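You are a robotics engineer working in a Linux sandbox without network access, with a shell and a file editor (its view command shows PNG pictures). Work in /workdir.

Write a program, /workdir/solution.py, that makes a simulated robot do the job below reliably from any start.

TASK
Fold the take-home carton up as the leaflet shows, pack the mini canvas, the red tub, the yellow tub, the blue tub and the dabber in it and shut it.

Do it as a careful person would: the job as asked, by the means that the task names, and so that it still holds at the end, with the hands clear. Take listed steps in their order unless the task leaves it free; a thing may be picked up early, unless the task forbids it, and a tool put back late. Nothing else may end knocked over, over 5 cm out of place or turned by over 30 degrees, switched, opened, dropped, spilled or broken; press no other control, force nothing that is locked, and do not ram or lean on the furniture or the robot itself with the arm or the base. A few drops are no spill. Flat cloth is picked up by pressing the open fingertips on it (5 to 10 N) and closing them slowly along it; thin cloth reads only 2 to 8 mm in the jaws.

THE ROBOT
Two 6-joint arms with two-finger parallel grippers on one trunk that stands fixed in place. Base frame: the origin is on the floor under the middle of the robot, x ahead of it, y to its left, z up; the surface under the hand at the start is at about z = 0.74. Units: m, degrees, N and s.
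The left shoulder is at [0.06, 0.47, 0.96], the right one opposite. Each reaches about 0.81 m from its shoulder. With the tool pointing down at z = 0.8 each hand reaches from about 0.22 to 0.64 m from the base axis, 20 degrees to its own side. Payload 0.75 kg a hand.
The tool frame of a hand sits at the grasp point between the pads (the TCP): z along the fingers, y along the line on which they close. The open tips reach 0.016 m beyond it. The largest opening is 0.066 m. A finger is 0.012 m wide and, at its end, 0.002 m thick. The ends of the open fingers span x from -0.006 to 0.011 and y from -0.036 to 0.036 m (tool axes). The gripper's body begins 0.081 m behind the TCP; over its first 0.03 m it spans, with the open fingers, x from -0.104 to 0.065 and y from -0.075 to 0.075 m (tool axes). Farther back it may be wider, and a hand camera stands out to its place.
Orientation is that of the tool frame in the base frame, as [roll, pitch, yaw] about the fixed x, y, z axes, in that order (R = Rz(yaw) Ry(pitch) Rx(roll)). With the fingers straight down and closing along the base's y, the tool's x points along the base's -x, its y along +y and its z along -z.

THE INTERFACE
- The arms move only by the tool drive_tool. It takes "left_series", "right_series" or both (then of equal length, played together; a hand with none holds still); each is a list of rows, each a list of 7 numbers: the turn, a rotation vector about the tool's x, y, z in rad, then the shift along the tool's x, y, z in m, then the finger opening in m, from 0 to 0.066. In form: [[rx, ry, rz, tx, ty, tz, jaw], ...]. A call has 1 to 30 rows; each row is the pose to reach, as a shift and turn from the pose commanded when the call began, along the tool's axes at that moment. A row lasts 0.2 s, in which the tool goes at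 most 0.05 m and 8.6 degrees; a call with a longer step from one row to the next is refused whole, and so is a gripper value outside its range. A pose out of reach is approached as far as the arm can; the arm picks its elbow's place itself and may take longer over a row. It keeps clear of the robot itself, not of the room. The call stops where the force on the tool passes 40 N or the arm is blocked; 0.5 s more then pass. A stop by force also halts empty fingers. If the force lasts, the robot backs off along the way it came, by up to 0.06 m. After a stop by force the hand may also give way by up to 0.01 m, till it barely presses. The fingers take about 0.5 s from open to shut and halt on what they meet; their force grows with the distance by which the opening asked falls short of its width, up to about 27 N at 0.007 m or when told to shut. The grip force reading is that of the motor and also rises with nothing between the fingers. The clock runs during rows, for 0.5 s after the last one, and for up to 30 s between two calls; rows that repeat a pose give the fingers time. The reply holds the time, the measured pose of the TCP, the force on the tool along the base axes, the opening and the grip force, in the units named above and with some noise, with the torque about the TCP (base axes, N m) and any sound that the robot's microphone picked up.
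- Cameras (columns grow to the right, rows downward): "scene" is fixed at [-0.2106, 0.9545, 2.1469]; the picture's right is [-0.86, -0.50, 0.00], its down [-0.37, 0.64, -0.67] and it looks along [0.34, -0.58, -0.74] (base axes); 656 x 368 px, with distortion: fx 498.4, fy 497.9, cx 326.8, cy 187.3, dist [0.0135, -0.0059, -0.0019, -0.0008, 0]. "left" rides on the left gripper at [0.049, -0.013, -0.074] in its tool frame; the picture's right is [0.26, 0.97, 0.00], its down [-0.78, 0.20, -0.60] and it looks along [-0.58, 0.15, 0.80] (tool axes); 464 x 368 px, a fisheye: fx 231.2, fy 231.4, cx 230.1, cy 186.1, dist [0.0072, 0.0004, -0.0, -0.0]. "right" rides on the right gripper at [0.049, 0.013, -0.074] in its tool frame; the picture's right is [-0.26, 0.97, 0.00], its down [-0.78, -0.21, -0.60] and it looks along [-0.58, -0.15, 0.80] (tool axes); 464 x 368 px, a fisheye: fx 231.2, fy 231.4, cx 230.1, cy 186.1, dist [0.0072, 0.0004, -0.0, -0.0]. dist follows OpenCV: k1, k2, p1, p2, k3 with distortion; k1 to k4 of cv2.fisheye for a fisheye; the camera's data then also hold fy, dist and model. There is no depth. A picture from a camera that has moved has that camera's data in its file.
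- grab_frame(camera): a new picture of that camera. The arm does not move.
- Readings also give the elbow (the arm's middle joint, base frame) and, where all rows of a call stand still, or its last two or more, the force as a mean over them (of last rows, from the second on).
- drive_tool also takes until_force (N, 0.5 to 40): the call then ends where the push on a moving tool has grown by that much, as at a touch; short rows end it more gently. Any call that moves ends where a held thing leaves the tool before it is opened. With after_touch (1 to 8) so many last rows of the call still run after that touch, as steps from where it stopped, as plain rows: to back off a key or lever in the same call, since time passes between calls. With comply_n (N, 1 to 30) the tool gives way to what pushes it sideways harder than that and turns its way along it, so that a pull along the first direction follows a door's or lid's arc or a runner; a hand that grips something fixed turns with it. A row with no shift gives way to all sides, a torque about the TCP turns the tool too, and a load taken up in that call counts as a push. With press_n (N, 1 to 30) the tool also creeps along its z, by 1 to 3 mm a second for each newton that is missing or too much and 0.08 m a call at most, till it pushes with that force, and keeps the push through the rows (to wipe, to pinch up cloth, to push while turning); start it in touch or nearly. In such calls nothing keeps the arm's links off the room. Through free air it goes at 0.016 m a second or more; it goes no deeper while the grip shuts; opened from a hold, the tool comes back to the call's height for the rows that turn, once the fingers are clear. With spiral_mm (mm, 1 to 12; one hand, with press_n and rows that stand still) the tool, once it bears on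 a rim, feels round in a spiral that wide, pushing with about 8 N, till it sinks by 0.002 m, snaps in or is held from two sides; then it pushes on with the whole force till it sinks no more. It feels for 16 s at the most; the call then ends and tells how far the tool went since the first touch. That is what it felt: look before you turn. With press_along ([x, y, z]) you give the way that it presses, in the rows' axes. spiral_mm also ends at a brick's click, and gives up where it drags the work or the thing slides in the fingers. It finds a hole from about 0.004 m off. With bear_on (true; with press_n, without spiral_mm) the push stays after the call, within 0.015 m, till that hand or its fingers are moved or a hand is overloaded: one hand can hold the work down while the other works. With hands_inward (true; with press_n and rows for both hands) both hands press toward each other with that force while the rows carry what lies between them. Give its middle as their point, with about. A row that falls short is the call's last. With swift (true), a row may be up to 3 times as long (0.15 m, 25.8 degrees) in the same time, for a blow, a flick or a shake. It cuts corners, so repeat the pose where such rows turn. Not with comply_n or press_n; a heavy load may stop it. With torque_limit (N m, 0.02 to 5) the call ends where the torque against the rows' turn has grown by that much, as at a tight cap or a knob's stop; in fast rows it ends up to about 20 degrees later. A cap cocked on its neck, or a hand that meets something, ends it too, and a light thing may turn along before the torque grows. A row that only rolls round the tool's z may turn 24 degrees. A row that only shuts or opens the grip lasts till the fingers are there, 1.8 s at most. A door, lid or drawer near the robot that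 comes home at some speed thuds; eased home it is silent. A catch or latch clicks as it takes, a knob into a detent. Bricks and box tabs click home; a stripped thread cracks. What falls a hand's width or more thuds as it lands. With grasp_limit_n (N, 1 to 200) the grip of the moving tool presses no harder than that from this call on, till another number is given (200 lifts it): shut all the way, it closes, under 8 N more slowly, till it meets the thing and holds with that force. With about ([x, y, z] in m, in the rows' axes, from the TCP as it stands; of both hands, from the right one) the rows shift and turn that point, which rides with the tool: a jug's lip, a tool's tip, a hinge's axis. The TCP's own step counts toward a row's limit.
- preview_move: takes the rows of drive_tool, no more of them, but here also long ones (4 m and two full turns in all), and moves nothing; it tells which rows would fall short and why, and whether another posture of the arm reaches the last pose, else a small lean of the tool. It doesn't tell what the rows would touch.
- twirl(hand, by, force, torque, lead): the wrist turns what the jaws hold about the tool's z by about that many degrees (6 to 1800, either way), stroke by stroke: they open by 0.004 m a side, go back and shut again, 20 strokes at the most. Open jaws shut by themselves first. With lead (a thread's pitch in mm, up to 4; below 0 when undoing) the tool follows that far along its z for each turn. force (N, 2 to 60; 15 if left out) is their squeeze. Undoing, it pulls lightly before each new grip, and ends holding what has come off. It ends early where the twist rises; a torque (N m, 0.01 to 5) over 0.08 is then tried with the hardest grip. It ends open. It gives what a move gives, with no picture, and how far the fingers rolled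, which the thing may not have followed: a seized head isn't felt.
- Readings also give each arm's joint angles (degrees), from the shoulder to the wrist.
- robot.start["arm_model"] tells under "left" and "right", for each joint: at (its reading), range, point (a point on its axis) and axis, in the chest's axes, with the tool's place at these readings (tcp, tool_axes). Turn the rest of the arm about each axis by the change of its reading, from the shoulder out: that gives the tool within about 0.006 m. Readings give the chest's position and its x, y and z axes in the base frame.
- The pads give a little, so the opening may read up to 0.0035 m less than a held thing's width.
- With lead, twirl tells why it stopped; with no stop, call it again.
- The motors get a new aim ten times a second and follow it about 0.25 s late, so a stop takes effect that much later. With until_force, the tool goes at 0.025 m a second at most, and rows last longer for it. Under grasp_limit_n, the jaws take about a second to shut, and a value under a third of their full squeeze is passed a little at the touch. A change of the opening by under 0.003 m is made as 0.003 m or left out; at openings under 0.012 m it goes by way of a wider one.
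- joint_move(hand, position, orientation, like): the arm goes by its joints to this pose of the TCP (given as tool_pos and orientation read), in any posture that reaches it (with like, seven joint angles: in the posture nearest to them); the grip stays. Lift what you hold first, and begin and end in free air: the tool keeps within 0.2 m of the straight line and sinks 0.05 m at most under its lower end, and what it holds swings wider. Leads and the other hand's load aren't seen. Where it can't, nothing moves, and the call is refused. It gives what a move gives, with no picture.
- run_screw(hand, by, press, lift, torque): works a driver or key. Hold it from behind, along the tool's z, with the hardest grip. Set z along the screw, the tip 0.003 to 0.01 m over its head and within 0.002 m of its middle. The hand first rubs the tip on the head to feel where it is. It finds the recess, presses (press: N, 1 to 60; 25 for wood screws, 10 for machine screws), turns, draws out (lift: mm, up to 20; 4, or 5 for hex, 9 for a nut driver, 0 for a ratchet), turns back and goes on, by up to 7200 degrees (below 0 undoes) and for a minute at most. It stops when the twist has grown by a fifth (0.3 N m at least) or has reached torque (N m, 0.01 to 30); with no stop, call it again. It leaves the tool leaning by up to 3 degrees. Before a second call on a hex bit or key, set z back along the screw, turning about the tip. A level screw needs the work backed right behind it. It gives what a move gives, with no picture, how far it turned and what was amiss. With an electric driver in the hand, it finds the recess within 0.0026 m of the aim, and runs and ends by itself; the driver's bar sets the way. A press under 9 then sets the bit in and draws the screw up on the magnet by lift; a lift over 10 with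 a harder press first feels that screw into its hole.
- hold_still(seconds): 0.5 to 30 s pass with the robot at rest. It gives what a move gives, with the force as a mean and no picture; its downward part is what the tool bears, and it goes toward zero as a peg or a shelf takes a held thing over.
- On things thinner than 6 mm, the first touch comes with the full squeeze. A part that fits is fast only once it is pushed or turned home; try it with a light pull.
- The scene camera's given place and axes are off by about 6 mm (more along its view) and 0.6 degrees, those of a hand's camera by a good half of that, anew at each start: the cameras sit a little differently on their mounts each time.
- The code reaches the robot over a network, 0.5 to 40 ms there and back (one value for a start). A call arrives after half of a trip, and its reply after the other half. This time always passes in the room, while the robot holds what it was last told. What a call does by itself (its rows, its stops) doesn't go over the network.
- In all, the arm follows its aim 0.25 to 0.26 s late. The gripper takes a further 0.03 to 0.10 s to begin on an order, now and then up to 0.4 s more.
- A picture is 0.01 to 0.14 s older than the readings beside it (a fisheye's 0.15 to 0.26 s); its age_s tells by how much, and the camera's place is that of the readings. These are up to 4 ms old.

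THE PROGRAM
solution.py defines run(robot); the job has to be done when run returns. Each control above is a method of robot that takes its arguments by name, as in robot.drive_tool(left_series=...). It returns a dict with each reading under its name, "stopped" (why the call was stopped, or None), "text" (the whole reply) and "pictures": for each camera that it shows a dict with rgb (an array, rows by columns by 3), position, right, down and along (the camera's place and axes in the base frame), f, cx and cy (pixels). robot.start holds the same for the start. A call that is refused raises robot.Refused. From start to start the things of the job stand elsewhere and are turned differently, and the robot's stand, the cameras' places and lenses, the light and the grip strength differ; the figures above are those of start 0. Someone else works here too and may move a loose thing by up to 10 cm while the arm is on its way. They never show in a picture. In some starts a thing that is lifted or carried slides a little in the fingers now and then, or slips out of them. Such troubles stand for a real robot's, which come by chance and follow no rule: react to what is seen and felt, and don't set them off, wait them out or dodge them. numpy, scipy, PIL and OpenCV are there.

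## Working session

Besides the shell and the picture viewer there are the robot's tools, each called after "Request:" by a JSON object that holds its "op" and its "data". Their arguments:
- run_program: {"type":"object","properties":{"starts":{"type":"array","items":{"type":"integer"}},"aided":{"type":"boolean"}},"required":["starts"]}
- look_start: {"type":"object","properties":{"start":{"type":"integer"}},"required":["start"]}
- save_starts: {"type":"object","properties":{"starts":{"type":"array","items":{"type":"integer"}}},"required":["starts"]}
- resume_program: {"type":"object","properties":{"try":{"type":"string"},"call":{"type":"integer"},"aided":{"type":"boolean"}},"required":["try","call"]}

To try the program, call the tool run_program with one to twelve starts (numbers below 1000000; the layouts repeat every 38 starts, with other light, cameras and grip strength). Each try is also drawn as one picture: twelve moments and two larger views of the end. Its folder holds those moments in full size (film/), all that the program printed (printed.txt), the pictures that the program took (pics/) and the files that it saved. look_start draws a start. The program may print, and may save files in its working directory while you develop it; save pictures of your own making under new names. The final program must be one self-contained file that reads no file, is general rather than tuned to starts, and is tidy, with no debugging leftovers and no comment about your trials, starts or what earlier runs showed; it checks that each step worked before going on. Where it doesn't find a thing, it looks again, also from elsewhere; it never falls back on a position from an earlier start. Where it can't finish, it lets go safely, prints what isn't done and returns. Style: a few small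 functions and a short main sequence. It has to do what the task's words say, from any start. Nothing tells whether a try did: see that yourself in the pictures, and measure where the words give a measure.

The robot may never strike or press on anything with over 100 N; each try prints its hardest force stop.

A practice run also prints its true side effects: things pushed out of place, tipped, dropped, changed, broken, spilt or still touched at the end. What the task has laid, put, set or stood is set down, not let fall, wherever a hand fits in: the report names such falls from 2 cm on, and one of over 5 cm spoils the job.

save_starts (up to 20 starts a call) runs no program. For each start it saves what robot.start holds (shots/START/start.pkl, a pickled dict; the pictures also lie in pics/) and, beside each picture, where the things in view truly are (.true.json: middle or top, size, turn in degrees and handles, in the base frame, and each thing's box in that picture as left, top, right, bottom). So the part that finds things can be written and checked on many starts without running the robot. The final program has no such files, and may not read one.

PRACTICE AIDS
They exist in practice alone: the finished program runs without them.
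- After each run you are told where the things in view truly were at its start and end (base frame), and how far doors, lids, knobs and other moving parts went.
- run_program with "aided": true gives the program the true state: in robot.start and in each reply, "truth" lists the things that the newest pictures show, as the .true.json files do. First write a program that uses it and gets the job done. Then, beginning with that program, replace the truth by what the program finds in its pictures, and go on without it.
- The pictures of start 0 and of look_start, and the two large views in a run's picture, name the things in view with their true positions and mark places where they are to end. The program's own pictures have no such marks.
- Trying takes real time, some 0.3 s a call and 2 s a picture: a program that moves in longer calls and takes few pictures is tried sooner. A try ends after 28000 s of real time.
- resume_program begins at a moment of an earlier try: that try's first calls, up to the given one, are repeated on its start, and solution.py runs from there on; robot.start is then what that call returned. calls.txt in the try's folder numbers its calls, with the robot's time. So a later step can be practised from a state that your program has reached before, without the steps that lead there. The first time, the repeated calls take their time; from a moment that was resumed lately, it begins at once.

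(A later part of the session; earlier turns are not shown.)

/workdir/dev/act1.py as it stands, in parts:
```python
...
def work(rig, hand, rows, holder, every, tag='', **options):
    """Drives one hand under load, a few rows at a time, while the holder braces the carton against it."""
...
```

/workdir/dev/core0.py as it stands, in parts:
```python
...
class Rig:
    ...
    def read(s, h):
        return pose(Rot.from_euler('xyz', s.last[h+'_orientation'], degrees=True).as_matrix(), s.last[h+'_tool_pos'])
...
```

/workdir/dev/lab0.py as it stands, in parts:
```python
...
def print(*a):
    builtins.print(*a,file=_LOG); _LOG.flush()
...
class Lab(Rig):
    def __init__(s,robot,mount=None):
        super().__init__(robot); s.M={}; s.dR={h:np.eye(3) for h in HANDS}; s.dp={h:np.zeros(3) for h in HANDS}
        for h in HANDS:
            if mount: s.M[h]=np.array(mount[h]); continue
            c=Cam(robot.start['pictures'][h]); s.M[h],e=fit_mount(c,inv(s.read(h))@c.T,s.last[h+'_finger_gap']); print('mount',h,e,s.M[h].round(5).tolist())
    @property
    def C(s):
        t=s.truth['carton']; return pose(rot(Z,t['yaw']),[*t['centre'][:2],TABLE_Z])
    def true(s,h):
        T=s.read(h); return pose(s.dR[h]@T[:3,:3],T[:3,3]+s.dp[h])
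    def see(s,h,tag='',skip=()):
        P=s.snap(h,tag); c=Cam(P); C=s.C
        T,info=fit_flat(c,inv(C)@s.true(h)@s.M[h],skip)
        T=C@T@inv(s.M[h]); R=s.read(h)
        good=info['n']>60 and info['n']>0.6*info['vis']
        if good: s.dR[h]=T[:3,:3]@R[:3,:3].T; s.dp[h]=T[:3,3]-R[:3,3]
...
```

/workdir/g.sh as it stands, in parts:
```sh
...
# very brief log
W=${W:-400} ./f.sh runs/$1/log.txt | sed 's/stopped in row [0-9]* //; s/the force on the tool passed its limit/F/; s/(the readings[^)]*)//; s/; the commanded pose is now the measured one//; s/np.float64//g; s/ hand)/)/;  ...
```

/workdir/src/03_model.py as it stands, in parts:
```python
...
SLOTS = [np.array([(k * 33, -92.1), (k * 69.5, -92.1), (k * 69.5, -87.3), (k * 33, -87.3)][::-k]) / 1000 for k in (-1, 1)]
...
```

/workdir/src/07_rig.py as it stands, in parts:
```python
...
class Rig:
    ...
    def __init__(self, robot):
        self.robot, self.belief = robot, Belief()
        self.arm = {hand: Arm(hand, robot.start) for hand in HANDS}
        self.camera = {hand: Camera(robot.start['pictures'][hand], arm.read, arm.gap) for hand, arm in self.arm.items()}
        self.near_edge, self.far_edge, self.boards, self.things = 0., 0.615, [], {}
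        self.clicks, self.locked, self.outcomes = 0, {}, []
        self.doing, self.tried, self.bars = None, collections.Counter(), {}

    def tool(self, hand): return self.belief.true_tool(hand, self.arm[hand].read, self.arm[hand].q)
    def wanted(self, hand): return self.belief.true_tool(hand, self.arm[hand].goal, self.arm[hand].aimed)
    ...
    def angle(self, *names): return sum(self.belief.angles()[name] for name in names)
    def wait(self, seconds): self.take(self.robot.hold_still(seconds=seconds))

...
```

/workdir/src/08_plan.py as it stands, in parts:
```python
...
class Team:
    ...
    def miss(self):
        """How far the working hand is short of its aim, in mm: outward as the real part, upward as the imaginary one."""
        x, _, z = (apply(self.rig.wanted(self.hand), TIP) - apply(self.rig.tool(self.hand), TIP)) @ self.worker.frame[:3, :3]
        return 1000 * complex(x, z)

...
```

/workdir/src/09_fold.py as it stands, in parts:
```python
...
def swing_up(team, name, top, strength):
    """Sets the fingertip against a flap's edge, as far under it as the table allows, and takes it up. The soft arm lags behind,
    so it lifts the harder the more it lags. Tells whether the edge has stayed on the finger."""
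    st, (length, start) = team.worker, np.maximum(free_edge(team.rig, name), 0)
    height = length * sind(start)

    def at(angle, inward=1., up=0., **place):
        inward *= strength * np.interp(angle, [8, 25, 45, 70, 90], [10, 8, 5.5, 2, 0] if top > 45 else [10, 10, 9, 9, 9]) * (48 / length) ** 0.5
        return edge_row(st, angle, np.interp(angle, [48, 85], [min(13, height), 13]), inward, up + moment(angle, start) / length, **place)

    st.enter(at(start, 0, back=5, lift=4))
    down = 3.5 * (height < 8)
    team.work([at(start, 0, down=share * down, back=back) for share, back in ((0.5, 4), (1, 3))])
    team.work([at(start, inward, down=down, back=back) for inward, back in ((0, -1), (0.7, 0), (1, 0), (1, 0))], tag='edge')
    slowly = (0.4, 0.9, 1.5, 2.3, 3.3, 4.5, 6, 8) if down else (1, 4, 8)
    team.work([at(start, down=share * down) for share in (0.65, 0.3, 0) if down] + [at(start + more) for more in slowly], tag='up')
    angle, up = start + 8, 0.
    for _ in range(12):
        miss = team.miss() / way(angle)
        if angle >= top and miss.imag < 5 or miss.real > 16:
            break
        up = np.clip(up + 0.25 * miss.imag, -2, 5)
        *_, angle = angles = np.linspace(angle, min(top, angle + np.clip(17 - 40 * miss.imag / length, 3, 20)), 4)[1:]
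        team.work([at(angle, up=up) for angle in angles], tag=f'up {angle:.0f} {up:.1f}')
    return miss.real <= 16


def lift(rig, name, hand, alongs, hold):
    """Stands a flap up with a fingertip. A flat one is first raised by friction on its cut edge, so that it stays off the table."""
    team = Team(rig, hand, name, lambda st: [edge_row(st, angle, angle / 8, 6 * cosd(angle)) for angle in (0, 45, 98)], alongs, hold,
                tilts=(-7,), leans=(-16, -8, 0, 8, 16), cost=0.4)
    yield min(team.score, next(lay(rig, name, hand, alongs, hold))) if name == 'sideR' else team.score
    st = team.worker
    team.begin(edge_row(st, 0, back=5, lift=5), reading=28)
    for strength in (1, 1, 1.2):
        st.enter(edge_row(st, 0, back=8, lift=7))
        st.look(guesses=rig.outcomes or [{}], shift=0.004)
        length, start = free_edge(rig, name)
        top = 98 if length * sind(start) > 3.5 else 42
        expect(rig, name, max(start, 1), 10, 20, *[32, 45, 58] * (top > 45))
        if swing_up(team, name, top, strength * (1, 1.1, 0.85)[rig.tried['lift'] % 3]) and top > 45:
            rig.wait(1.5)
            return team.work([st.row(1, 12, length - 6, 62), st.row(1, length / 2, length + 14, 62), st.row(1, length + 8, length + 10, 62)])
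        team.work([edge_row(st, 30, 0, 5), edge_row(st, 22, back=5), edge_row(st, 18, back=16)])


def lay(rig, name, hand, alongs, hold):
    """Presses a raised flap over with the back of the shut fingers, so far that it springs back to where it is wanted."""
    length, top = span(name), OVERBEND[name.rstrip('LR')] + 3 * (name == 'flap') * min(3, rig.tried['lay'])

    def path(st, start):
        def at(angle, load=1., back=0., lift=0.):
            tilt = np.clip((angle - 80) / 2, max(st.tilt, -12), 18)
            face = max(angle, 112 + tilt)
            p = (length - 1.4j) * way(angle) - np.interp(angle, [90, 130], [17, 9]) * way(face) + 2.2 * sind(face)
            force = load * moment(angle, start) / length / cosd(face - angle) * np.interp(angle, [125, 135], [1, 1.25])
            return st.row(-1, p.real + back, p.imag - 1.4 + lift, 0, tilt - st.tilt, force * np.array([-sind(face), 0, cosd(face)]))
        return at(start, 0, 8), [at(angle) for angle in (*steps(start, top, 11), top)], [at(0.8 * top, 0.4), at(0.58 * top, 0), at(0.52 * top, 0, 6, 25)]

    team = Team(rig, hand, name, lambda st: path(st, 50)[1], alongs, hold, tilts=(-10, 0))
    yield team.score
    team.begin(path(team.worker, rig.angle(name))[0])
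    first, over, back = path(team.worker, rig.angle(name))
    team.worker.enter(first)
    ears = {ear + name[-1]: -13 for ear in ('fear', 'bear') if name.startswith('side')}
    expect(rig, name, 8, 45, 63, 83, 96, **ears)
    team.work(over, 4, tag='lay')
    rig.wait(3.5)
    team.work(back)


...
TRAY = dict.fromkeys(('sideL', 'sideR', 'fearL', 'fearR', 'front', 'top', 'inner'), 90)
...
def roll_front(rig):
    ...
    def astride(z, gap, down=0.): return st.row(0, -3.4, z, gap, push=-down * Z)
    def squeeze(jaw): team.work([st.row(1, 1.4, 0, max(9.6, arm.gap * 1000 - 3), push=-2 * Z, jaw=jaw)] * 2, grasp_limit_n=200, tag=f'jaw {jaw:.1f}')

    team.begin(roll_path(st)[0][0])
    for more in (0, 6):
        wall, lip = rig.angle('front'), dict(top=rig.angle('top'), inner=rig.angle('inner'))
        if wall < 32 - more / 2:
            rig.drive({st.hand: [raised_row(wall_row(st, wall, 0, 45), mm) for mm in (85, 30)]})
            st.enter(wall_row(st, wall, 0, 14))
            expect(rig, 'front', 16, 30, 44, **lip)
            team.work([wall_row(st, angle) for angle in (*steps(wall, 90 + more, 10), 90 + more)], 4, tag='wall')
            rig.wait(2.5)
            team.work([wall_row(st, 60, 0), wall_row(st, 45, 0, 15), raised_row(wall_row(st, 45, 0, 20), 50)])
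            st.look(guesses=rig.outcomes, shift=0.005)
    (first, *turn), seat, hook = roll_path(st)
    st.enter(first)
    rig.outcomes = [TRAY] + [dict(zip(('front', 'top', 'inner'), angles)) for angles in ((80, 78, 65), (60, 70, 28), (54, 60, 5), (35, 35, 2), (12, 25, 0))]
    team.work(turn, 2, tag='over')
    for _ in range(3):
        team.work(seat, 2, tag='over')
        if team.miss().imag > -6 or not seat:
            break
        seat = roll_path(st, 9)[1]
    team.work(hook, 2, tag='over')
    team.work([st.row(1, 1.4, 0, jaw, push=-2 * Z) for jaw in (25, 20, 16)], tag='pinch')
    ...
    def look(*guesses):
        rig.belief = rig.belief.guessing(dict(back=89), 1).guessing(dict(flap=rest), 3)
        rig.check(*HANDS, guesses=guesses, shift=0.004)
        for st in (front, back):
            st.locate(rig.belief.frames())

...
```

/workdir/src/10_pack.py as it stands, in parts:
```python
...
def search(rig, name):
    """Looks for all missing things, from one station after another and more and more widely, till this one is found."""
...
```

```bash
cd /workdir; for k in 0 3 11 13 4; do echo "== $k"; awk '/^ACT lid/{on=1} on' runs/043_start$k/log.txt | grep -v '^== mark' | sed 's/| \[0\.[0-9]*, [-0-9.]*, [0-9.]*\]/|/' | cut -c1-215 | head -19 | tail -14; done
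```

```text
== 0
 #903 swing | l [2 70 83] e[3 7 -9] F[-5 10 3] gap 0.0/21 | hold 4 | back=91 lid=29 bearR=97 | 0.0 0
 #904 swing | l [-2 73 58] e[-1 -2 -2] F[-5 7 5] gap 63.8/0 | hold 4 | lid=51 | 2.0 0
 #905 swing | l [-3 71 52] e[-2 -1 -1] F[-6 7 4] gap 63.8/1 | hold 4 | lid=59 | 2.0 0
 see 908 lr 0.83 0.70x48 0.83x192 top+5 flap+5 mm+11
 #910 first | r [0 -91 131] e[1 -0 1] F[-8 -4 -1] gap 0.0/19 | hold 6 | | 2.0 0
 #911 tuck | r [1 -70 117] e[1 6 5] F[-7 -8 1] gap 0.0/19 | l [0 72 55] e[1 0 1] F[4 0 -4] gap 63.5/0 | flap=110 | 3.0 0
 #912 tuck | r [-0 -72 76] e[-0 5 3] F[2 -7 5] gap 0.0/19 | l [-0 68 45] e[1 -2 3] F[-4 16 11] gap 64.9/3 | lid=71 flap=121 | 2.0 0
 #913 tuck | r [-2 -81 42] e[-1 1 -3] F[2 -5 4] gap 0.0/19 | l [-0 67 35] e[0 -3 1] F[-4 12 9] gap 65.2/4 | back=86 lid=84 flap=110 bearL=89 bearR=89 | 2.0 0
 #914 tuck | r [-4 -81 42] e[-3 3 -2] F[8 3 -0] gap 0.0/19 | l [-2 68 35] e[-1 -2 -1] F[7 -7 5] gap 65.0/3 | | 2.0 0
 #915 in | r [-49 -139 120] e[1 3 3] F[6 3 -3] gap 66.0/0 | hold 9 | lid=87 flap=90 | 2.0 0
 see 917 lr 0.86 0.82x43 0.86x207 top+5 flap+5 bearL+8 bearR+6 mm+16
 #918 home | l [-3 73 27] e[-2 3 -4] F[2 -2 16] gap 65.0/4 | back=89 lid=93 | 2.0 0
 #920 off | l [-3 117 81] e[-2 2 1] F[6 -7 -5] gap 63.6/0 | flap=85 | 2.0 0
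 see 923 lr 0.85 0.82x89 0.85x277 top+7 inner-6 lid-6 flap+4 mm+14
== 3
 #732 swing | l [4 70 85] e[4 6 -8] F[-6 13 4] gap 0.0/25 | hold 4 | front=90 back=91 lid=24 | 10.0 0
 #733 swing | l [-2 74 60] e[-1 -2 1] F[-5 9 5] gap 64.4/1 | hold 4 | lid=50 bearL=99 bearR=99 | 11.0 0
 #734 swing | l [-2 72 53] e[-1 -1 -1] F[-5 8 5] gap 64.1/1 | hold 4 | | 11.0 0
 see 737 lr 0.75 0.65x49 0.75x189 top+7
 #739 first | r [2 -97 121] e[2 1 -1] F[-2 -2 -2] gap 0.0/25 | hold 7 | lid=64 | 11.0 0
 #740 tuck | r [3 -77 103] e[2 3 3] F[-8 -6 2] gap 0.0/25 | l [-0 73 50] e[1 -1 -3] F[-3 9 5] gap 63.8/0 | back=87 lid=74 flap=82 bearL=96 bearR=97 | 11.0 0
 #741 tuck | r [2 -79 84] e[2 -1 11] F[-2 -14 19] gap 0.0/25 | l [-1 71 50] e[-0 -1 5] F[-4 18 13] gap 65.0/3 | lid=82 flap=72 bearL=89 bearR=89 | 11.0 0
   !! 742 stopped in row 4 (right hand): the force on the tool passed its limit at 45 N ; 
UPSET 742 stopped in row 4 (right hand): the force on the tool passed its limit at 45 N (the readings are from after the stop); the commanded pose is now the measured one
 see 749 lr 0.78 0.83x48 0.78x203 top+7 inner-6 flap+4
  -> 749 t=945 [ 0.425 -0.092] 13 top=90(83) inner=90(96) back=49(nan) lid=44(46)
ACT lid shut 13.2
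 stances front r along 0 lean -8 tilt 0 side -1 score 13.2; back l along 0 lean 8 tilt 0 side 1 score 13.2;
 see 752 rl 0.77 0.78x192 0.77x257 top+7 inner-6 lid-4 flap+5
== 11
 #733 swing | l [4 72 86] e[4 8 -6] F[-7 11 3] gap 0.0/24 | hold 3 | front=90 back=91 lid=24 | -3.0 0
 #734 swing | l [-2 77 56] e[-2 -1 -3] F[-6 8 5] gap 64.0/1 | hold 2 | lid=53 | -1.0 0
 #735 swing | l [-2 74 51] e[-2 1 -2] F[-6 8 5] gap 64.0/1 | hold 3 | | -1.0 0
 see 738 lr 0.72 0.51x47 0.72x233 mm+7
 #740 first | r [1 -97 114] e[1 2 0] F[-3 -2 -2] gap 0.0/23 | hold 9 | lid=65 | -1.0 0
 #741 tuck | r [3 -74 100] e[3 7 4] F[-8 -9 4] gap 0.0/23 | l [-4 72 47] e[-4 -2 -5] F[-8 13 5] gap 64.3/1 | back=86 lid=77 flap=79 bearL=94 | -1.0 0
 #742 tuck | r [7 -76 88] e[7 2 15] F[-5 -16 21] gap 0.0/23 | l [0 72 48] e[0 -1 2] F[0 12 7] gap 65.0/4 | lid=82 bearL=89 | -1.0 0
   !! 743 stopped in row 3 (right hand): the force on the tool passed its limit at 48 N ; 
UPSET 743 stopped in row 3 (right hand): the force on the tool passed its limit at 48 N (the readings are from after the stop); the commanded pose is now the measured one
 see 750 lr 0.87 0.86x86 0.87x226 
  -> 750 t=935 [ 0.416 -0.077] 1 back=49(nan) lid=44(44)
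ACT lid shut 13.2
 stances front r along 0 lean -8 tilt 0 side -1 score 13.2; back l along 0 lean 8 tilt 0 side 1 score 13.3;
 see 753 rl 0.76 0.76x193 0.76x254 mm+7
== 13
 #843 swing | l [6 73 84] e[6 9 -9] F[-7 11 4] gap 0.0/17 | hold 6 | back=91 lid=26 bearR=97 | 1.0 0
 #844 swing | l [-1 76 60] e[-1 -1 -0] F[-5 7 6] gap 64.2/1 | hold 5 | lid=52 | 3.0 0
 #845 swing | l [-1 72 54] e[-1 -1 0] F[-6 7 5] gap 64.4/1 | hold 5 | lid=62 | 3.0 0
 see 848 lr 0.65 0.61x50 0.65x198 top-4 flap+6
 #850 first | r [1 -98 117] e[1 -0 -3] F[-0 -1 -5] gap 0.0/18 | hold 4 | lid=64 | 3.0 0
 #851 tuck | r [3 -77 104] e[3 3 3] F[-7 -9 4] gap 0.0/18 | l [0 72 50] e[-0 -2 -3] F[-3 8 5] gap 64.4/1 | back=87 lid=73 flap=94 | 3.0 0
 #852 tuck | r [-3 -72 75] e[-3 7 2] F[1 -6 6] gap 0.0/18 | l [-2 69 48] e[-2 -3 3] F[-6 15 8] gap 64.7/2 | back=86 lid=76 flap=120 bearL=90 bearR=92 | 2.0 0
 #853 tuck | r [-3 -79 45] e[-3 4 -0] F[1 -4 8] gap 0.0/18 | l [-1 68 38] e[-1 -4 1] F[-4 8 10] gap 65.1/2 | flap=111 bearR=90 | 3.0 0
 #854 tuck | r [-3 -80 44] e[-3 5 -0] F[5 3 2] gap 0.0/17 | l [-2 68 38] e[-2 -4 3] F[1 -0 14] gap 65.9/4 | | 3.0 0
 #855 in | r [-49 -147 117] e[1 -4 1] F[6 2 -4] gap 66.0/0 | hold 7 | back=87 lid=92 flap=88 | 3.0 0
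 see 857 lr 0.84 0.86x63 0.84x261 top-4 flap-34 bearL+7 bearR+5 mm+8
WRONG 857 {'flap': -34}
 #858 off | l [3 121 80] e[3 4 2] F[6 -7 -5] gap 64.0/0 | | 3.0 0
 see 861 lr 0.88 0.91x109 0.88x310 inner+5 back+4 flap-33 bearL+7 bearR+6 mm+10
== 4
 #774 swing | l [3 72 85] e[3 8 -8] F[-6 11 2] gap 0.0/22 | hold 3 | back=91 lid=27 | 0.0 0
 #775 swing | l [-2 75 58] e[-2 -1 -2] F[-6 7 5] gap 64.1/1 | hold 2 | lid=49 | 1.0 0
 #776 swing | l [-3 73 51] e[-2 -0 -2] F[-5 6 5] gap 64.1/0 | hold 3 | lid=58 | 1.0 0
 see 779 lr 0.80 0.69x48 0.80x206 flap+7
 #781 first | r [1 -86 139] e[1 3 5] F[0 1 -4] gap 0.0/22 | hold 6 | | 1.0 0
 #782 tuck | r [3 -71 120] e[2 3 3] F[-5 -8 3] gap 0.0/22 | l [0 72 52] e[0 -1 -2] F[6 -0 3] gap 63.4/0 | back=87 lid=67 flap=96 | 2.0 0
 #783 tuck | r [-2 -74 74] e[-2 5 2] F[1 -7 5] gap 0.0/22 | l [-1 71 42] e[-1 -1 2] F[-3 12 8] gap 64.4/3 | lid=78 flap=118 bearL=89 bearR=89 | 1.0 0
 #784 tuck | r [-3 -81 43] e[-3 2 -2] F[1 -5 7] gap 0.0/22 | l [-1 70 33] e[-1 -2 0] F[-6 15 11] gap 64.4/3 | flap=108 | 1.0 0
 #785 tuck | r [-3 -81 43] e[-3 4 -1] F[3 5 -0] gap 0.0/22 | l [-2 71 33] e[-2 -1 -2] F[7 -7 2] gap 64.8/3 | | 1.0 0
 #786 in | r [-48 -145 118] e[2 -2 2] F[6 2 -4] gap 65.9/0 | hold 11 | lid=88 flap=90 | 1.0 0
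 see 788 lr 0.87 0.75x49 0.87x213 flap+6 bearL+7 bearR+7
 #789 home | l [-4 76 28] e[-4 4 -3] F[-4 6 16] gap 65.2/4 | lid=93 | 1.0 0
 #791 off | l [0 118 83] e[1 1 2] F[6 -8 -4] gap 63.7/0 | flap=85 | 1.0 0
 see 794 lr 0.83 0.86x75 0.83x278 lid-6 flap-18 bearL+7 bearR+7
```

```bash
cd /workdir; for k in 0 2 4 5 7 8 11 13 16 3 1; do echo "== $k $(grep -E ' jaw |click' runs/043_start$k/log.txt | sed -E 's/.*jaw ([0-9.-]*) .*gap ([0-9./]*).*/\1:\2/; s/.*heard.*/CLICK/' | tr '\n' ' ')"; done; echo; grep -E ' jaw |click' runs/043_start14/log.txt | cut -c1-150 | head
```

```text
== 0 12.9:18.6/21 9.8:10.9/6 6.7:8.9/8 9.0:9.5/2 5.8:8.6/12 CLICK 9.0:9.4/3 
== 2 12.9:13.2/6 9.8:8.3/27 8.7:9.2/2 5.5:8.5/21 8.7:8.5/15 CLICK 
== 4 12.9:20.5/27 9.8:17.3/19 6.7:15.8/28 3.6:15.1/28 0.5:14.4/28 9.0:11.9/13 5.8:8.3/19 9.0:9.7/2 CLICK 
== 5 12.9:21.8/27 9.8:21.6/26 6.7:21.6/27 3.6:21.6/27 0.5:21.4/26 9.0:19.7/22 5.8:15.6/21 9.0:13.9/17 12.9:15.0/9 9.8:9.5/1 CLICK 6.7:8.5/18 8.9:9.9/3 5.7:8.7/13 8.9:12.2/2 
== 7 12.9:14.5/7 9.8:11.2/8 6.7:8.7/11 9.0:8.7/12 5.8:8.7/12 9.0:8.5/16 CLICK 
== 8 12.9:11.5/4 9.8:10.5/12 6.7:8.5/19 CLICK 8.9:8.5/16 5.7:8.5/22 8.9:12.5/0 
== 11 12.9:14.1/8 9.8:8.3/27 8.7:10.2/6 5.5:8.3/20 8.7:9.6/6 CLICK 
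== 13 12.9:22.6/19 9.8:20.9/19 6.7:18.6/18 3.6:13.4/22 0.5:10.1/14 9.0:10.1/6 5.8:8.5/16 9.0:12.7/1 CLICK 12.9:15.2/5 9.8:12.3/5 6.7:8.7/12 9.0:10.5/3 5.8:8.6/16 9.0:8.8/10 
== 16 12.9:24.2/22 9.8:24.2/21 6.7:24.2/21 3.6:24.2/21 0.5:24.2/21 9.0:23.8/21 5.8:23.8/21 9.0:23.8/20 12.9:15.6/12 9.8:12.1/10 6.7:9.0/11 9.0:9.0/11 5.8:8.6/16 CLICK 9.0:12.9/0 
== 3 12.9:14.2/10 9.8:11.3/2 6.7:8.4/20 8.8:12.5/1 5.6:8.4/22 CLICK 8.8:9.3/1 
== 1 12.9:19.8/19 9.8:17.9/19 6.7:16.6/16 3.6:12.5/22 0.5:9.9/16 9.0:10.2/5 5.8:9.9/15 9.0:10.2/6 12.9:13.8/1 9.8:10.9/4 6.7:9.0/9 9.0:10.2/2 5.8:8.6/16 9.0:9.9/1 CLICK 
```

```bash
cd /workdir; awk '/^ACT lid/{n++} n>=2' runs/043_start3/log.txt | cut -c1-215 | head -30; echo; awk '/^ACT lid/{n++} n>=2' runs/043_start11/log.txt | cut -c1-215 | head -30; ls runs/043_start3 runs/043_start3/film
```

```text
ACT lid shut 13.2
 stances front r along 0 lean -8 tilt 0 side -1 score 13.2; back l along 0 lean 8 tilt 0 side 1 score 13.2;
 see 752 rl 0.77 0.78x192 0.77x257 top+7 inner-6 lid-4 flap+5
 #757 swing | l [-8 99 63] e[-3 -5 4] F[-6 10 4] gap 0.0/25 | hold 4 | back=81 lid=51 | [0.426, -0.09, 0.741] 12.0 0
 #758 swing | l [-7 69 80] e[-1 -1 3] F[-4 6 -0] gap 0.0/25 | hold 4 | back=86 lid=56 | [0.426, -0.09, 0.741] 12.0 0
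 #759 swing | l [-11 70 72] e[-5 -8 10] F[2 -7 10] gap 62.9/0 | hold 2 | back=88 lid=87 flap=48 | [0.419, -0.067, 0.741] 13.0 0
 #760 swing | l [-7 65 73] e[-1 -7 20] F[-2 3 24] gap 62.6/0 | hold 2 | back=91 flap=38 bearL=92 | [0.424, -0.071, 0.741] 13.0 0
UPSET 761 the lid is blocked
 see 768 lr 0.78 0.80x53 0.78x184 top+7 inner-6 lid-7 flap+19 bearL+9 mm+35
WRONG 768 {'mm': 35}
  -> 768 t=969 [ 0.425 -0.081] 12 top=90(83) inner=90(96) lid=44(51) flap=72(53) bearL=97(88)
== mark 768 lid
ACT lid shut 12.1
 stances front r along 0 lean 8 tilt 0 side -1 score 13.1; back l along 0 lean 18 tilt 0 side 1 score 12.1;
 see 771 rl 0.64 0.64x220 0.42x68 top+7 inner-6 lid-7 flap+19 mm+26
WRONG 771 {'mm': 26}
 see 771 rl 0.72 0.78x152 0.72x216 top+7 inner-7 lid-7 flap+17 wingR-5 mm+13
 #776 swing | l [-8 95 61] e[-2 -2 1] F[-6 9 3] gap 0.0/25 | hold 4 | back=82 lid=56 bearL=89 | [0.419, -0.051, 0.741] 12.0 0
 #777 swing | l [-8 57 75] e[-2 3 -8] F[-7 10 1] gap 0.0/25 | hold 3 | back=85 lid=66 flap=53 | [0.419, -0.052, 0.741] 12.0 0
 #778 swing | l [-9 70 69] e[-4 -6 10] F[1 -1 13] gap 62.9/0 | hold 2 | back=89 lid=80 flap=59 | [0.418, -0.048, 0.741] 12.0 0
 #779 swing | l [-7 67 70] e[-1 -6 16] F[-0 4 21] gap 62.6/0 | hold 2 | lid=78 flap=64 bearR=92 | [0.419, -0.049, 0.741] 12.0 0
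UPSET 780 the lid is blocked
 see 787 lr 0.87 0.86x59 0.87x170 top+7 inner-6 flap+6 wingR-5 mm+13
  -> 787 t=991 [ 0.414 -0.052] 12 top=90(83) inner=90(96) lid=52(51) flap=70(64) sideL=92(89) wingR=95(100)
== mark 787 lid
ACT lid shut 13.2
 stances front r along 0 lean 0 tilt 0 side -1 score 14.1; back l along 0 lean 8 tilt 0 side 1 score 13.2;
 see 790 rl 0.82 0.82x159 0.31x10 top+7 inner-6 wingR-5 mm+15
 #795 swing | l [-10 93 61] e[-5 -3 2] F[-4 8 4] gap 0.0/25 | hold 4 | back=86 lid=59 bearR=90 | [0.416, -0.04, 0.741] 12.0 0
 #796 swing | l [-10 53 67] e[-4 3 -8] F[-7 11 2] gap 0.0/25 | hold 2 | back=90 lid=70 | [0.416, -0.04, 0.741] 12.0 0

ACT lid shut 13.2
 stances front r along 0 lean -8 tilt 0 side -1 score 13.2; back l along 0 lean 8 tilt 0 side 1 score 13.3;
 see 753 rl 0.76 0.76x193 0.76x254 mm+7
 #758 swing | l [-11 102 61] e[-5 -3 2] F[-8 7 2] gap 0.0/26 | hold 3 | back=72 lid=47 bearR=89 | [0.419, -0.078, 0.741] 0.0 0
 #759 swing | l [-12 71 74] e[-6 0 -4] F[-2 3 -4] gap 0.0/26 | hold 4 | back=85 lid=53 | [0.419, -0.079, 0.741] 0.0 0
 #760 swing | l [-9 79 60] e[-4 -1 -2] F[4 -6 1] gap 64.0/1 | hold 4 | back=83 lid=66 | [0.419, -0.079, 0.741] 0.0 0
 #761 swing | l [-8 73 51] e[-3 -1 -3] F[1 -2 4] gap 64.3/0 | hold 3 | lid=73 flap=70 | [0.419, -0.079, 0.741] 0.0 0
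 see 764 lr 0.76 0.68x56 0.76x192 flap+4 bearL+7 bearR+7
== mark 764 ajar
 #766 first | r [-4 -102  95] e[1 2 -1] F[-5 -2 -0] gap 0.0/26 | hold 7 | back=85 lid=75 | [0.419, -0.077, 0.741] 0.0 0
 #767 tuck | r [-7 -75 83] e[-2 10 2] F[-7 -6 2] gap 0.0/25 | l [-6 76 51] e[-0 2 -2] F[-8 10 3] gap 64.0/0 | flap=96 | [0.419, -0.073, 0.741] 0.0 0
 #768 tuck | r [-8 -69 75] e[-3 9 2] F[-7 -7 3] gap 0.0/26 | l [-7 70 50] e[-2 -4 -1] F[-6 9 2] gap 64.3/1 | flap=120 | [0.419, -0.079, 0.741] -1.0 0
 #769 tuck | r [-12 -76 44] e[-7 7 -1] F[3 -0 9] gap 0.0/26 | l [-8 69 42] e[-3 -4 -0] F[-5 8 7] gap 64.3/1 | lid=82 flap=110 | [0.416, -0.079, 0.741] -1.0 0
 #770 tuck | r [-12 -77 44] e[-7 8 -1] F[2 7 1] gap 0.0/26 | l [-8 68 41] e[-3 -5 6] F[1 -3 16] gap 65.3/4 | | [0.416, -0.08, 0.741] -2.0 0
 #771 in | r [-51 -154 121] e[3 -6 0] F[6 3 -4] gap 65.9/0 | hold 5 | back=87 lid=90 flap=89 | [0.419, -0.08, 0.741] -1.0 0
 see 773 lr 0.84 0.74x58 0.84x207 flap+4 bearL+7
 #774 home | l [-6 79 30] e[0 6 -1] F[-8 6 15] gap 65.0/4 | back=89 lid=93 | [0.419, -0.079, 0.741] -1.0 0
 #776 off | l [1 127 83] e[7 9 4] F[9 -7 -3] gap 64.0/0 | flap=85 | [0.419, -0.078, 0.741] -1.0 0
 see 779 lr 0.86 0.78x123 0.86x315 lid-5 flap-18 bearL+7
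  -> 779 t=971 [ 0.413 -0.076] 1 back=90(88) lid=89(94) flap=68(85) bearL=97(90)
DONE 4 971
FINISHED
== mark 779 end
runs/043_start3:
calls.txt
film.png
log.txt
printed.txt
solution.py
states.pklls: cannot access 'runs/043_start3/film': No such file or directory
```

```bash
cd /workdir; awk '/^ACT lid/{n++} n>=4' runs/043_start3/log.txt | cut -c1-215 | tail -22; tail -c 1500 runs/043_start3/printed.txt
```

```text
WRONG 901 {'flap': 33, 'mm': 28}
 #902 off | l [-1 122 88] e[3 4 5] F[5 -5 -4] gap 63.8/0 | back=60 lid=58 bearR=90 | [0.415, 0.051, 0.741] 14.0 0
 see 905 lr 0.73 0.61x48 0.73x250 top+4 back+17 lid+13 mm+23
  -> 905 t=1130 [0.405 0.03 ] 15 back=74(57) lid=71(58) flap=61(nan)
== mark 905 lid
 here 1.1; (0,0,0) 0.9 (-1,0,0) 0.8 (0,-1,0) 0.9 (0,0,-1) -7.9 (0,0,1) 1.9 (-1,0,1) 1.9 (-1,-1,1) 2.9 (-1,-1,0) 1.1 (0,-1,1) 2.4 (-1,-2,1) 0.0
ACT lid shut 1.1
 stances front r along 0 lean 18 tilt 0 side -1 score 1.1; back l along 0 lean 8 tilt 0 side 1 score 13.6;
 see 908 rl 0.53 0.53x213 0.40x69 top+4 inner-4 back+21 lid+15 mm+20
WRONG 908 {'back': 21, 'mm': 20}
 see 908 rl 0.53 0.53x210 0.36x68 top+4 inner-4 back+20 lid+15 mm+17
WRONG 908 {'back': 20}
 #913 swing | l [-5 65 71] e[-1 -0 1] F[-1 3 -6] gap 0.0/25 | hold 3 | back=88 lid=67 flap=29 bearL=97 | [0.416, 0.06, 0.741] 16.0 0
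 #914 swing | l [-4 72 71] e[-1 -6 11] F[2 -4 10] gap 63.2/0 | hold 3 | lid=90 bearL=89 wingL=98 | [0.407, 0.103, 0.741] 14.0 0
   !! 915 stopped in row 2 (left hand): the force on the tool passed its limit at 47 N ; 
UPSET 915 stopped in row 2 (left hand): the force on the tool passed its limit at 47 N (the readings are from after the stop); the commanded pose is now the measured one
 see 922 lr 0.74 0.76x110 0.74x186 back+37 lid+34 flap+62 sideL+4 wingL-8 wingR-10 mm+54
WRONG 922 {'back': 37, 'lid': 34, 'flap': 62, 'mm': 54}
  -> 922 t=1152 [0.407 0.041] 13 back=89(53) lid=90(55) flap=90(28) wingL=90(98) wingR=90(100)
DONE 4 1152
FINISHED
== mark 922 end
```

```bash
cd /workdir; awk '/^ACT fearR/{n++} n>=1 && n<=4' runs/043_start14/log.txt | sed 's/| \[0\.[0-9]*, [-0-9.]*, [0-9.]*\]/|/' | cut -c1-190 | head -50; awk '/^ACT fearR/{n++} /^ACT fearL/{exit} n>=1' runs/043_start11/log.txt | sed 's/| \[0\.[0-9]*, [-0-9.]*, [0-9.]*\]/|/'| cut -c1-190 | head -24
```

```text
ACT fearR fold_ear 10.4
 stances sideR r along -93 lean 18 tilt -8 side -1 score 10.4; sideR l along 33 lean -30 tilt 12 side -1 score 10.8;
 see 224 rl 0.84 0.83x127 0.84x263 mm+7
 see 226 r 0.80 0.80x128 mm+8
 #229 fearR | r [84 -127  10] e[-6 -4 -13] F[12 4 -4] gap 45.2/0 | hold 15 | sideL=84 bearL=-12 sideR=65 fearR=-2 | 4.0 0
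 #230 fearR | r [80 -74 21] e[-0 -6 -4] F[-9 -7 1] gap 35.7/1 | hold 19 | sideR=83 | 4.0 0
 see 236 lr 0.83 0.90x220 0.83x428 mm+8
  -> 236 t=302 [ 0.39  -0.079] 4
== mark 236 fearR
ACT fearR fold_ear 6.2
 stances sideR r along -93 lean 8 tilt -8 side -1 score 11.9; sideR l along 56 lean -42 tilt 12 side -1 score 6.2;
 see 239 rl 0.83 0.77x120 0.83x312 sideL-4 mm+8
 see 241 r 0.81 0.81x97 mm+8
 #244 fearR | r [87 -126  9] e[-6  0 -14] F[11 4 -5] gap 43.9/0 | hold 19 | sideR=63 bearR=-3 | 4.0 0
 #245 fearR | r [81 -71 22] e[-0 -2 -3] F[-9 -8 1] gap 37.1/0 | hold 16 | sideR=79 | 4.0 0
 see 251 lr 0.80 0.85x268 0.80x497 sideL-4 mm+8
  -> 251 t=323 [ 0.394 -0.085] 3 sideR=76(74)
== mark 251 fearR
ACT fearR fold_ear 8.0
 stances sideR r along -93 lean 8 tilt -8 side -1 score 11.7; sideR l along 56 lean -30 tilt 12 side -1 score 8.0;
 see 254 rl 0.85 0.78x89 0.85x230 sideL-4 mm+8
 see 257 r 0.73 0.73x75 mm+9
 #260 fearR | r [94 -134  9] e[-1 -7 -15] F[11 2 -3] gap 43.5/0 | hold 24 | sideR=56 | 4.0 0
 #261 fearR | r [81 -71 22] e[-2 -3 -5] F[-8 -7 2] gap 36.4/1 | hold 23 | sideR=80 | 3.0 0
 #262 pinch | r [91 -62 11] e[-4 -5 -12] F[-7 -5 -1] gap 3.7/2 | hold 22 | | 2.0 0
 #263 pinch | r [91 -63 11] e[-4 -5 -12] F[-3 -4 1] gap 2.0/18 | hold 22 | | 1.0 0
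 see 269 lr 0.86 0.93x218 0.86x437 inner+4 sideL-4 mm+8
  -> 269 t=348 [ 0.396 -0.094] 1
== mark 269 fearR
ACT fearR fold_ear 7.2
 stances sideR r along -93 lean 30 tilt -15 side 1 score 9.2; sideR l along 56 lean -30 tilt 12 side 1 score 7.2;
 see 272 rl 0.86 0.86x128 0.86x265 sideL-4
 see 275 r 0.83 0.83x131 sideL-4
 #278 fearR | r [90 -119  14] e[-2 -1 -11] F[12 2 -5] gap 49.0/0 | hold 22 | sideR=49 | 1.0 0
 #279 fearR | r [85 -67 23] e[1 1 -4] F[-10 -5  4] gap 35.7/1 | hold 23 | sideR=67 | 1.0 0
 #280 pinch | r [92 -65  9] e[-5 -7 -14] F[-10 -5  3] gap 11.9/1 | hold 20 | | 1.0 0
 #281 pinch | r [92 -65  9] e[-4 -7 -14] F[-4 -3 1] gap 2.0/18 | hold 19 | sideR=73 | 0.0 0
 see 287 lr 0.82 0.82x134 0.82x307 
  -> 287 t=376 [ 0.395 -0.099] 0 sideR=64(65)
== mark 287 fearR
ACT fearR fold_ear 5.2
 stances sideR r along -93 lean 8 tilt -15 side 1 score 13.5; sideR l along 56 lean -42 tilt 12 side -1 score 5.2;
 see 120 rl 0.85 0.87x167 0.85x380 bearL-9
 see 125 r 0.87 0.87x168 bearL-9
   !! 127 stopped in row 1 (right hand): the held thing left the tool; 
 #130 fearR | r [98 -120  24] e[8 2 3] F[11 4 -4] gap 46.1/0 | hold 23 | sideL=81 bearL=-4 sideR=67 fearR=2 | 0.0 0
 #131 fearR | r [90 -75 24] e[9 -6 1] F[-8 -8 3] gap 37.4/1 | hold 21 | sideR=92 | -1.0 0
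 see 137 lr 0.86 0.84x308 0.86x488 bearL-9
  -> 137 t=161 [ 0.405 -0.142] -1 bearL=-13(-4)
== mark 137 fearR
ACT fearR fold_ear 4.1
 stances sideR r along -93 lean 18 tilt -15 side 1 score 12.7; sideR l along 75 lean -42 tilt 12 side -1 score 4.1;
 see 140 rl 0.88 0.91x164 0.88x376 bearL-9
 see 143 r 0.91 0.91x166 
 #146 fearR | r [84 -114  22] e[-5 3 -1] F[12 1 -4] gap 48.3/0 | hold 20 | sideR=85 fearR=70 | -3.0 0
 #147 fearR | r [80 -67 22] e[-1 1 -2] F[-10 -5  3] gap 35.8/0 | hold 16 | sideR=76 fearR=136 | -3.0 0
 see 153 lr 0.86 0.82x284 0.86x464 bearL-9
  -> 153 t=181 [ 0.405 -0.141] -2 bearL=-13(-4) fearR=75(75)
== mark 153 fearL
```

```bash
cd /workdir; cat > scratch/ears.py <<'E'
import re,sys,glob
run=sys.argv[1]
for f in sorted(glob.glob(f'runs/{run}_start*/log.txt'),key=lambda f:int(re.search(r'start(\d+)',f)[1])):
    k=re.search(r'start(\d+)',f)[1]; name=None; out=[]; ang={}
    for l in open(f):
        if l.startswith(('ACT','MOVE')):
            w=l.split(); name=w[1] if w[2]=='fold_ear' else None
            if name: out.append([name,'',[]])
        for n,v in re.findall(r'(\w+)=(-?\d+)',l) if l.startswith(' #') else []: ang[n]=int(v)
        if not name: continue
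        if l.startswith(' stances'): out[-1][1]=re.search(r'lean (-?\d+) tilt (-?\d+) side (-?\d)',l).expand(r'\1/\2/\3')
        m=re.match(r' #\d+ (\w+) .*?e\[ *(-?\d+) +(-?\d+) +(-?\d+)\]',l)
        if m and (m[1]!='pinch' or not any('p' in x for x in out[-1][2])): out[-1][2].append(f"{'p' if m[1]=='pinch' else ''}[{m[2]},{m[3]},{m[4]}]{ang.get(name,0)},s{ang.get('side'+name[-1],0)}")
        if l.startswith('UPSET'): out[-1][2].append('UP')
        if 'left the tool' in l: out[-1][2].append('LEFT')
    for n,s,t in out:
        if len(sys.argv)>2 and n not in sys.argv[2:]: continue
        print(k,n,s,' '.join(t))
E
python3 scratch/ears.py 043 fearR; python3 scratch/ears.py 043 bearR | head -24;  python3 scratch/ears.py 041 fearR
```

```text
0 fearR 8/-8/1 [-2,-0,-3]55,s91 [-4,3,-0]137,s81
0 fearR 18/-8/1 [1,5,1]75,s79 [-1,1,2]135,s79
1 fearR 8/-15/-1 [-0,-1,-0]54,s89 [-1,3,0]135,s80
2 fearR 8/-15/-1 [-1,3,1]62,s86 [-3,2,2]135,s83
3 fearR 8/0/-1 [5,-5,3]27,s95 [-6,7,-1]132,s90 [-2,3,-0]142,s84
4 fearR -8/-15/1 [-3,4,4]63,s87 [-2,3,-2]137,s81
5 fearR 18/-15/-1 [-2,0,1]60,s85 [-1,3,1]137,s78
7 fearR 8/-15/-1 [-3,3,1]58,s90 [-1,0,-0]134,s81
8 fearR 8/-15/1 [-3,4,2]64,s86 [-2,4,1]138,s79
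11 fearR 8/-15/1 LEFT [8,2,3]2,s67 [9,-6,1]2,s92
11 fearR 18/-15/1 [-5,3,-1]70,s85 [-1,1,-2]136,s76
13 fearR 8/-15/-1 [2,2,2]56,s86 [-1,3,2]137,s84
14 fearR 18/-8/-1 [-6,-4,-13]-2,s65 [-0,-6,-4]-2,s83
14 fearR 8/-8/-1 [-6,0,-14]-2,s63 [-0,-2,-3]-2,s79
14 fearR 8/-8/-1 [-1,-7,-15]-2,s56 [-2,-3,-5]-2,s80 p[-4,-5,-12]-2,s80
14 fearR 30/-15/1 [-2,-1,-11]-2,s49 [1,1,-4]-2,s67 p[-5,-7,-14]-2,s67
14 fearR 8/0/1 [-3,-0,-6]39,s81 [-4,2,-3]144,s64 p[-9,-3,-12]172,s77
16 fearR 8/0/1 [-0,5,-0]65,s82 [-2,-0,-0]136,s82
0 bearR -42/0/-1 [-1,-2,1]67,s79 [-0,3,-0]134,s82 p[-2,8,-16]172,s87
1 bearR -30/0/-1 [0,-2,3]64,s80 [-1,0,-2]136,s80 p[-3,6,-16]172,s87
2 bearR -42/-8/-1 [-4,-1,0]64,s80 [-1,1,-1]133,s76 p[-3,1,-5]165,s74
3 bearR -42/-8/-1 [-3,-0,4]52,s84 [-2,-0,-1]122,s82 [-0,1,-1]136,s82 p[-3,-0,-3]172,s82
4 bearR -42/-15/-1 [1,-1,-2]60,s82 [-1,0,0]133,s78 p[-3,8,-16]172,s75
5 bearR -42/0/-1 UP
5 bearR -30/0/-1 [1,-2,1]63,s78 [-0,0,-2]137,s78 p[-4,6,-18]172,s88
7 bearR -30/-8/-1 [2,-3,5]63,s79 [-3,0,-2]133,s79 p[-3,-1,-4]172,s81
8 bearR -30/-15/-1 [0,0,-3]60,s79 [-2,0,-0]134,s79 p[-5,6,-16]172,s74
11 bearR -42/-8/-1 [-0,-2,1]63,s80 [-3,2,-3]132,s77 p[-4,1,0]172,s82
13 bearR -42/0/-1 [-4,-3,-0]66,s81 [-1,1,-1]134,s81 p[-2,0,-3]172,s83
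14 bearR -30/0/-1 [-3,-0,-10]59,s68 [24,25,-7]104,s42 p[27,32,-13]156,s24
16 bearR -30/-15/-1 [-4,-1,0]61,s82 [-1,-0,0]134,s76 p[-2,2,-3]169,s74
16 bearR -42/-15/-1 [-3,-2,-0]97,s74 [2,1,0]137,s74 p[-2,1,-4]172,s74
0 fearR 8/-8/1 [-2,4,-9]2,s60 [-2,-1,-4]2,s82
0 fearR 18/-8/1 [-5,-2,-12]-2,s41 [-2,1,-4]-2,s55
2 fearR 8/-8/1 [1,2,1]59,s84 [-1,4,1]138,s78
3 fearR 8/0/1 [-0,1,1]56,s86 [-2,3,0]138,s82
5 fearR 8/0/-1 [-1,4,1]62,s86 [-0,3,1]140,s80
7 fearR 8/-8/-1 [-1,2,-0]57,s87 [-2,1,1]135,s80
8 fearR 8/-15/1 [-0,-1,2]59,s83 [0,3,1]136,s78
9 fearR 8/0/1 [-1,4,1]63,s84 [-1,2,0]138,s81
10 fearR 18/-15/1 [-0,1,1]61,s82 [-1,4,1]137,s75
13 fearR 8/-15/1 [0,1,2]58,s85 [-1,4,0]136,s79
14 fearR 18/-15/-1 [-2,-2,2]59,s84 [-1,0,0]136,s80
16 fearR 8/-8/1 [-2,0,2]61,s81 [-3,3,-0]136,s81
```

```bash
cd /workdir; python3 - <<'E'
import re
def sub(f, a, b, n=1):
    s=open(f).read(); assert s.count(a)>=1, (f,a); assert n==0 or s.count(a)==n, (f,a,s.count(a)); open(f,'w').write(s.replace(a,b))
F='src/09_fold.py'
# F: lifting
sub(F,"[10, 8, 5.5, 2, 0] if top > 45 else [10, 10, 9, 9, 9])","[10, 8, 5.5, 2, 0] if top > 45 else [11, 11, 10, 9, 9])")
sub(F,"slowly = (0.4, 0.9, 1.5, 2.3, 3.3, 4.5, 6, 8) if down else (1, 4, 8)","slowly = (0.3, 0.6, 1, 1.4, 1.9, 2.5, 3.3, 4.5, 6, 8, 11, 14, 17) if top < 45 else (0.5, 1.5, 3, 5, 8) if down else (1, 4, 8)")
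sub(F,"angle, up = start + 8, 0.","angle, up = start + slowly[-1], 0.")
sub(F,"np.linspace(angle, min(top, angle + np.clip(17 - 40 * miss.imag / length, 3, 20)), 4)[1:]","np.linspace(angle, min(top, angle + np.clip(17 - 40 * miss.imag / length, 3, 20)), 4 if top > 45 else 6)[1:]")
sub(F,"tilts=(-7,), leans=(-16, -8, 0, 8, 16), cost=0.4)","tilts=(-7,), leans=(-16, -8, 0, 8, 16), cost=0.6)")
sub(F,"for strength in (1, 1, 1.2):","for strength in (1, 1.1, 1.2):")
sub(F,"strength * (1, 1.1, 0.85)[rig.tried['lift'] % 3]","strength * (1, 1.05, 0.85)[rig.tried['lift'] % 3]")
# G
sub(F,"    rig.wait(3.5)\n","    rig.wait(1 if name.startswith('wing') and not rig.tried['lay'] else 3.5)\n")
# A
sub(F,"rig.outcomes = [TRAY] + [dict(zip(('front', 'top', 'inner'), angles)) for angles in ((80, 78, 65), (60, 70, 28), (54, 60, 5), (35, 35, 2), (12, 25, 0))]",
      "rig.outcomes = [dict(zip(('front', 'top', 'inner'), angles)) for angles in ((80, 78, 65), (60, 70, 28), (54, 60, 5), (35, 35, 2), (12, 25, 0))]")
sub(F,"""        squeeze(jaw)
    team.work([astride(0, 14, 2)""","""        squeeze(jaw)
    if 0.007 < arm.gap < 0.0135:
        rig.outcomes.append(TRAY)
        rig.tried['squeezed'] += 1
    team.work([astride(0, 14, 2)""")
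sub(F,"""    st.look(guesses=rig.outcomes, shift=0.005)
    if rig.angle('front', 'top', 'inner') > 250:""","""    st.look(guesses=[TRAY] if rig.latched else rig.outcomes, shift=0.005)
    if rig.angle('front', 'top', 'inner') > 250:""")
R='src/07_rig.py'
sub(R,"self.clicks, self.locked, self.outcomes = 0, {}, []","self.clicks, self.outcomes = 0, []")
sub(R,"""    def tool(self, hand): return""","""    @property
    def latched(self): return self.clicks >= len(SLOTS)
    def tool(self, hand): return""")
E
grep -n "locked" src/*.py dev/lab2.py; grep -h heard runs/04[13]*/log.txt | sed 's/!! [0-9]*//' | sort | uniq -c
```

```text
src/09_fold.py:452:            raise Upset('the lid is blocked')
src/11_job.py:74:    loose = rig.belief.placed(T, 0.008).guessing(rig.belief.angles(), 2.5).guessing(rig.locked, 1.5)
src/11_job.py:101:    rig.belief = rig.belief.mended(views, rig.locked)
src/11_job.py:204:            rig.locked = TRAY
dev/lab2.py:105:                if k: g.locked = TRAY
     17     heard: click, click
      1     heard: thud, thud
```

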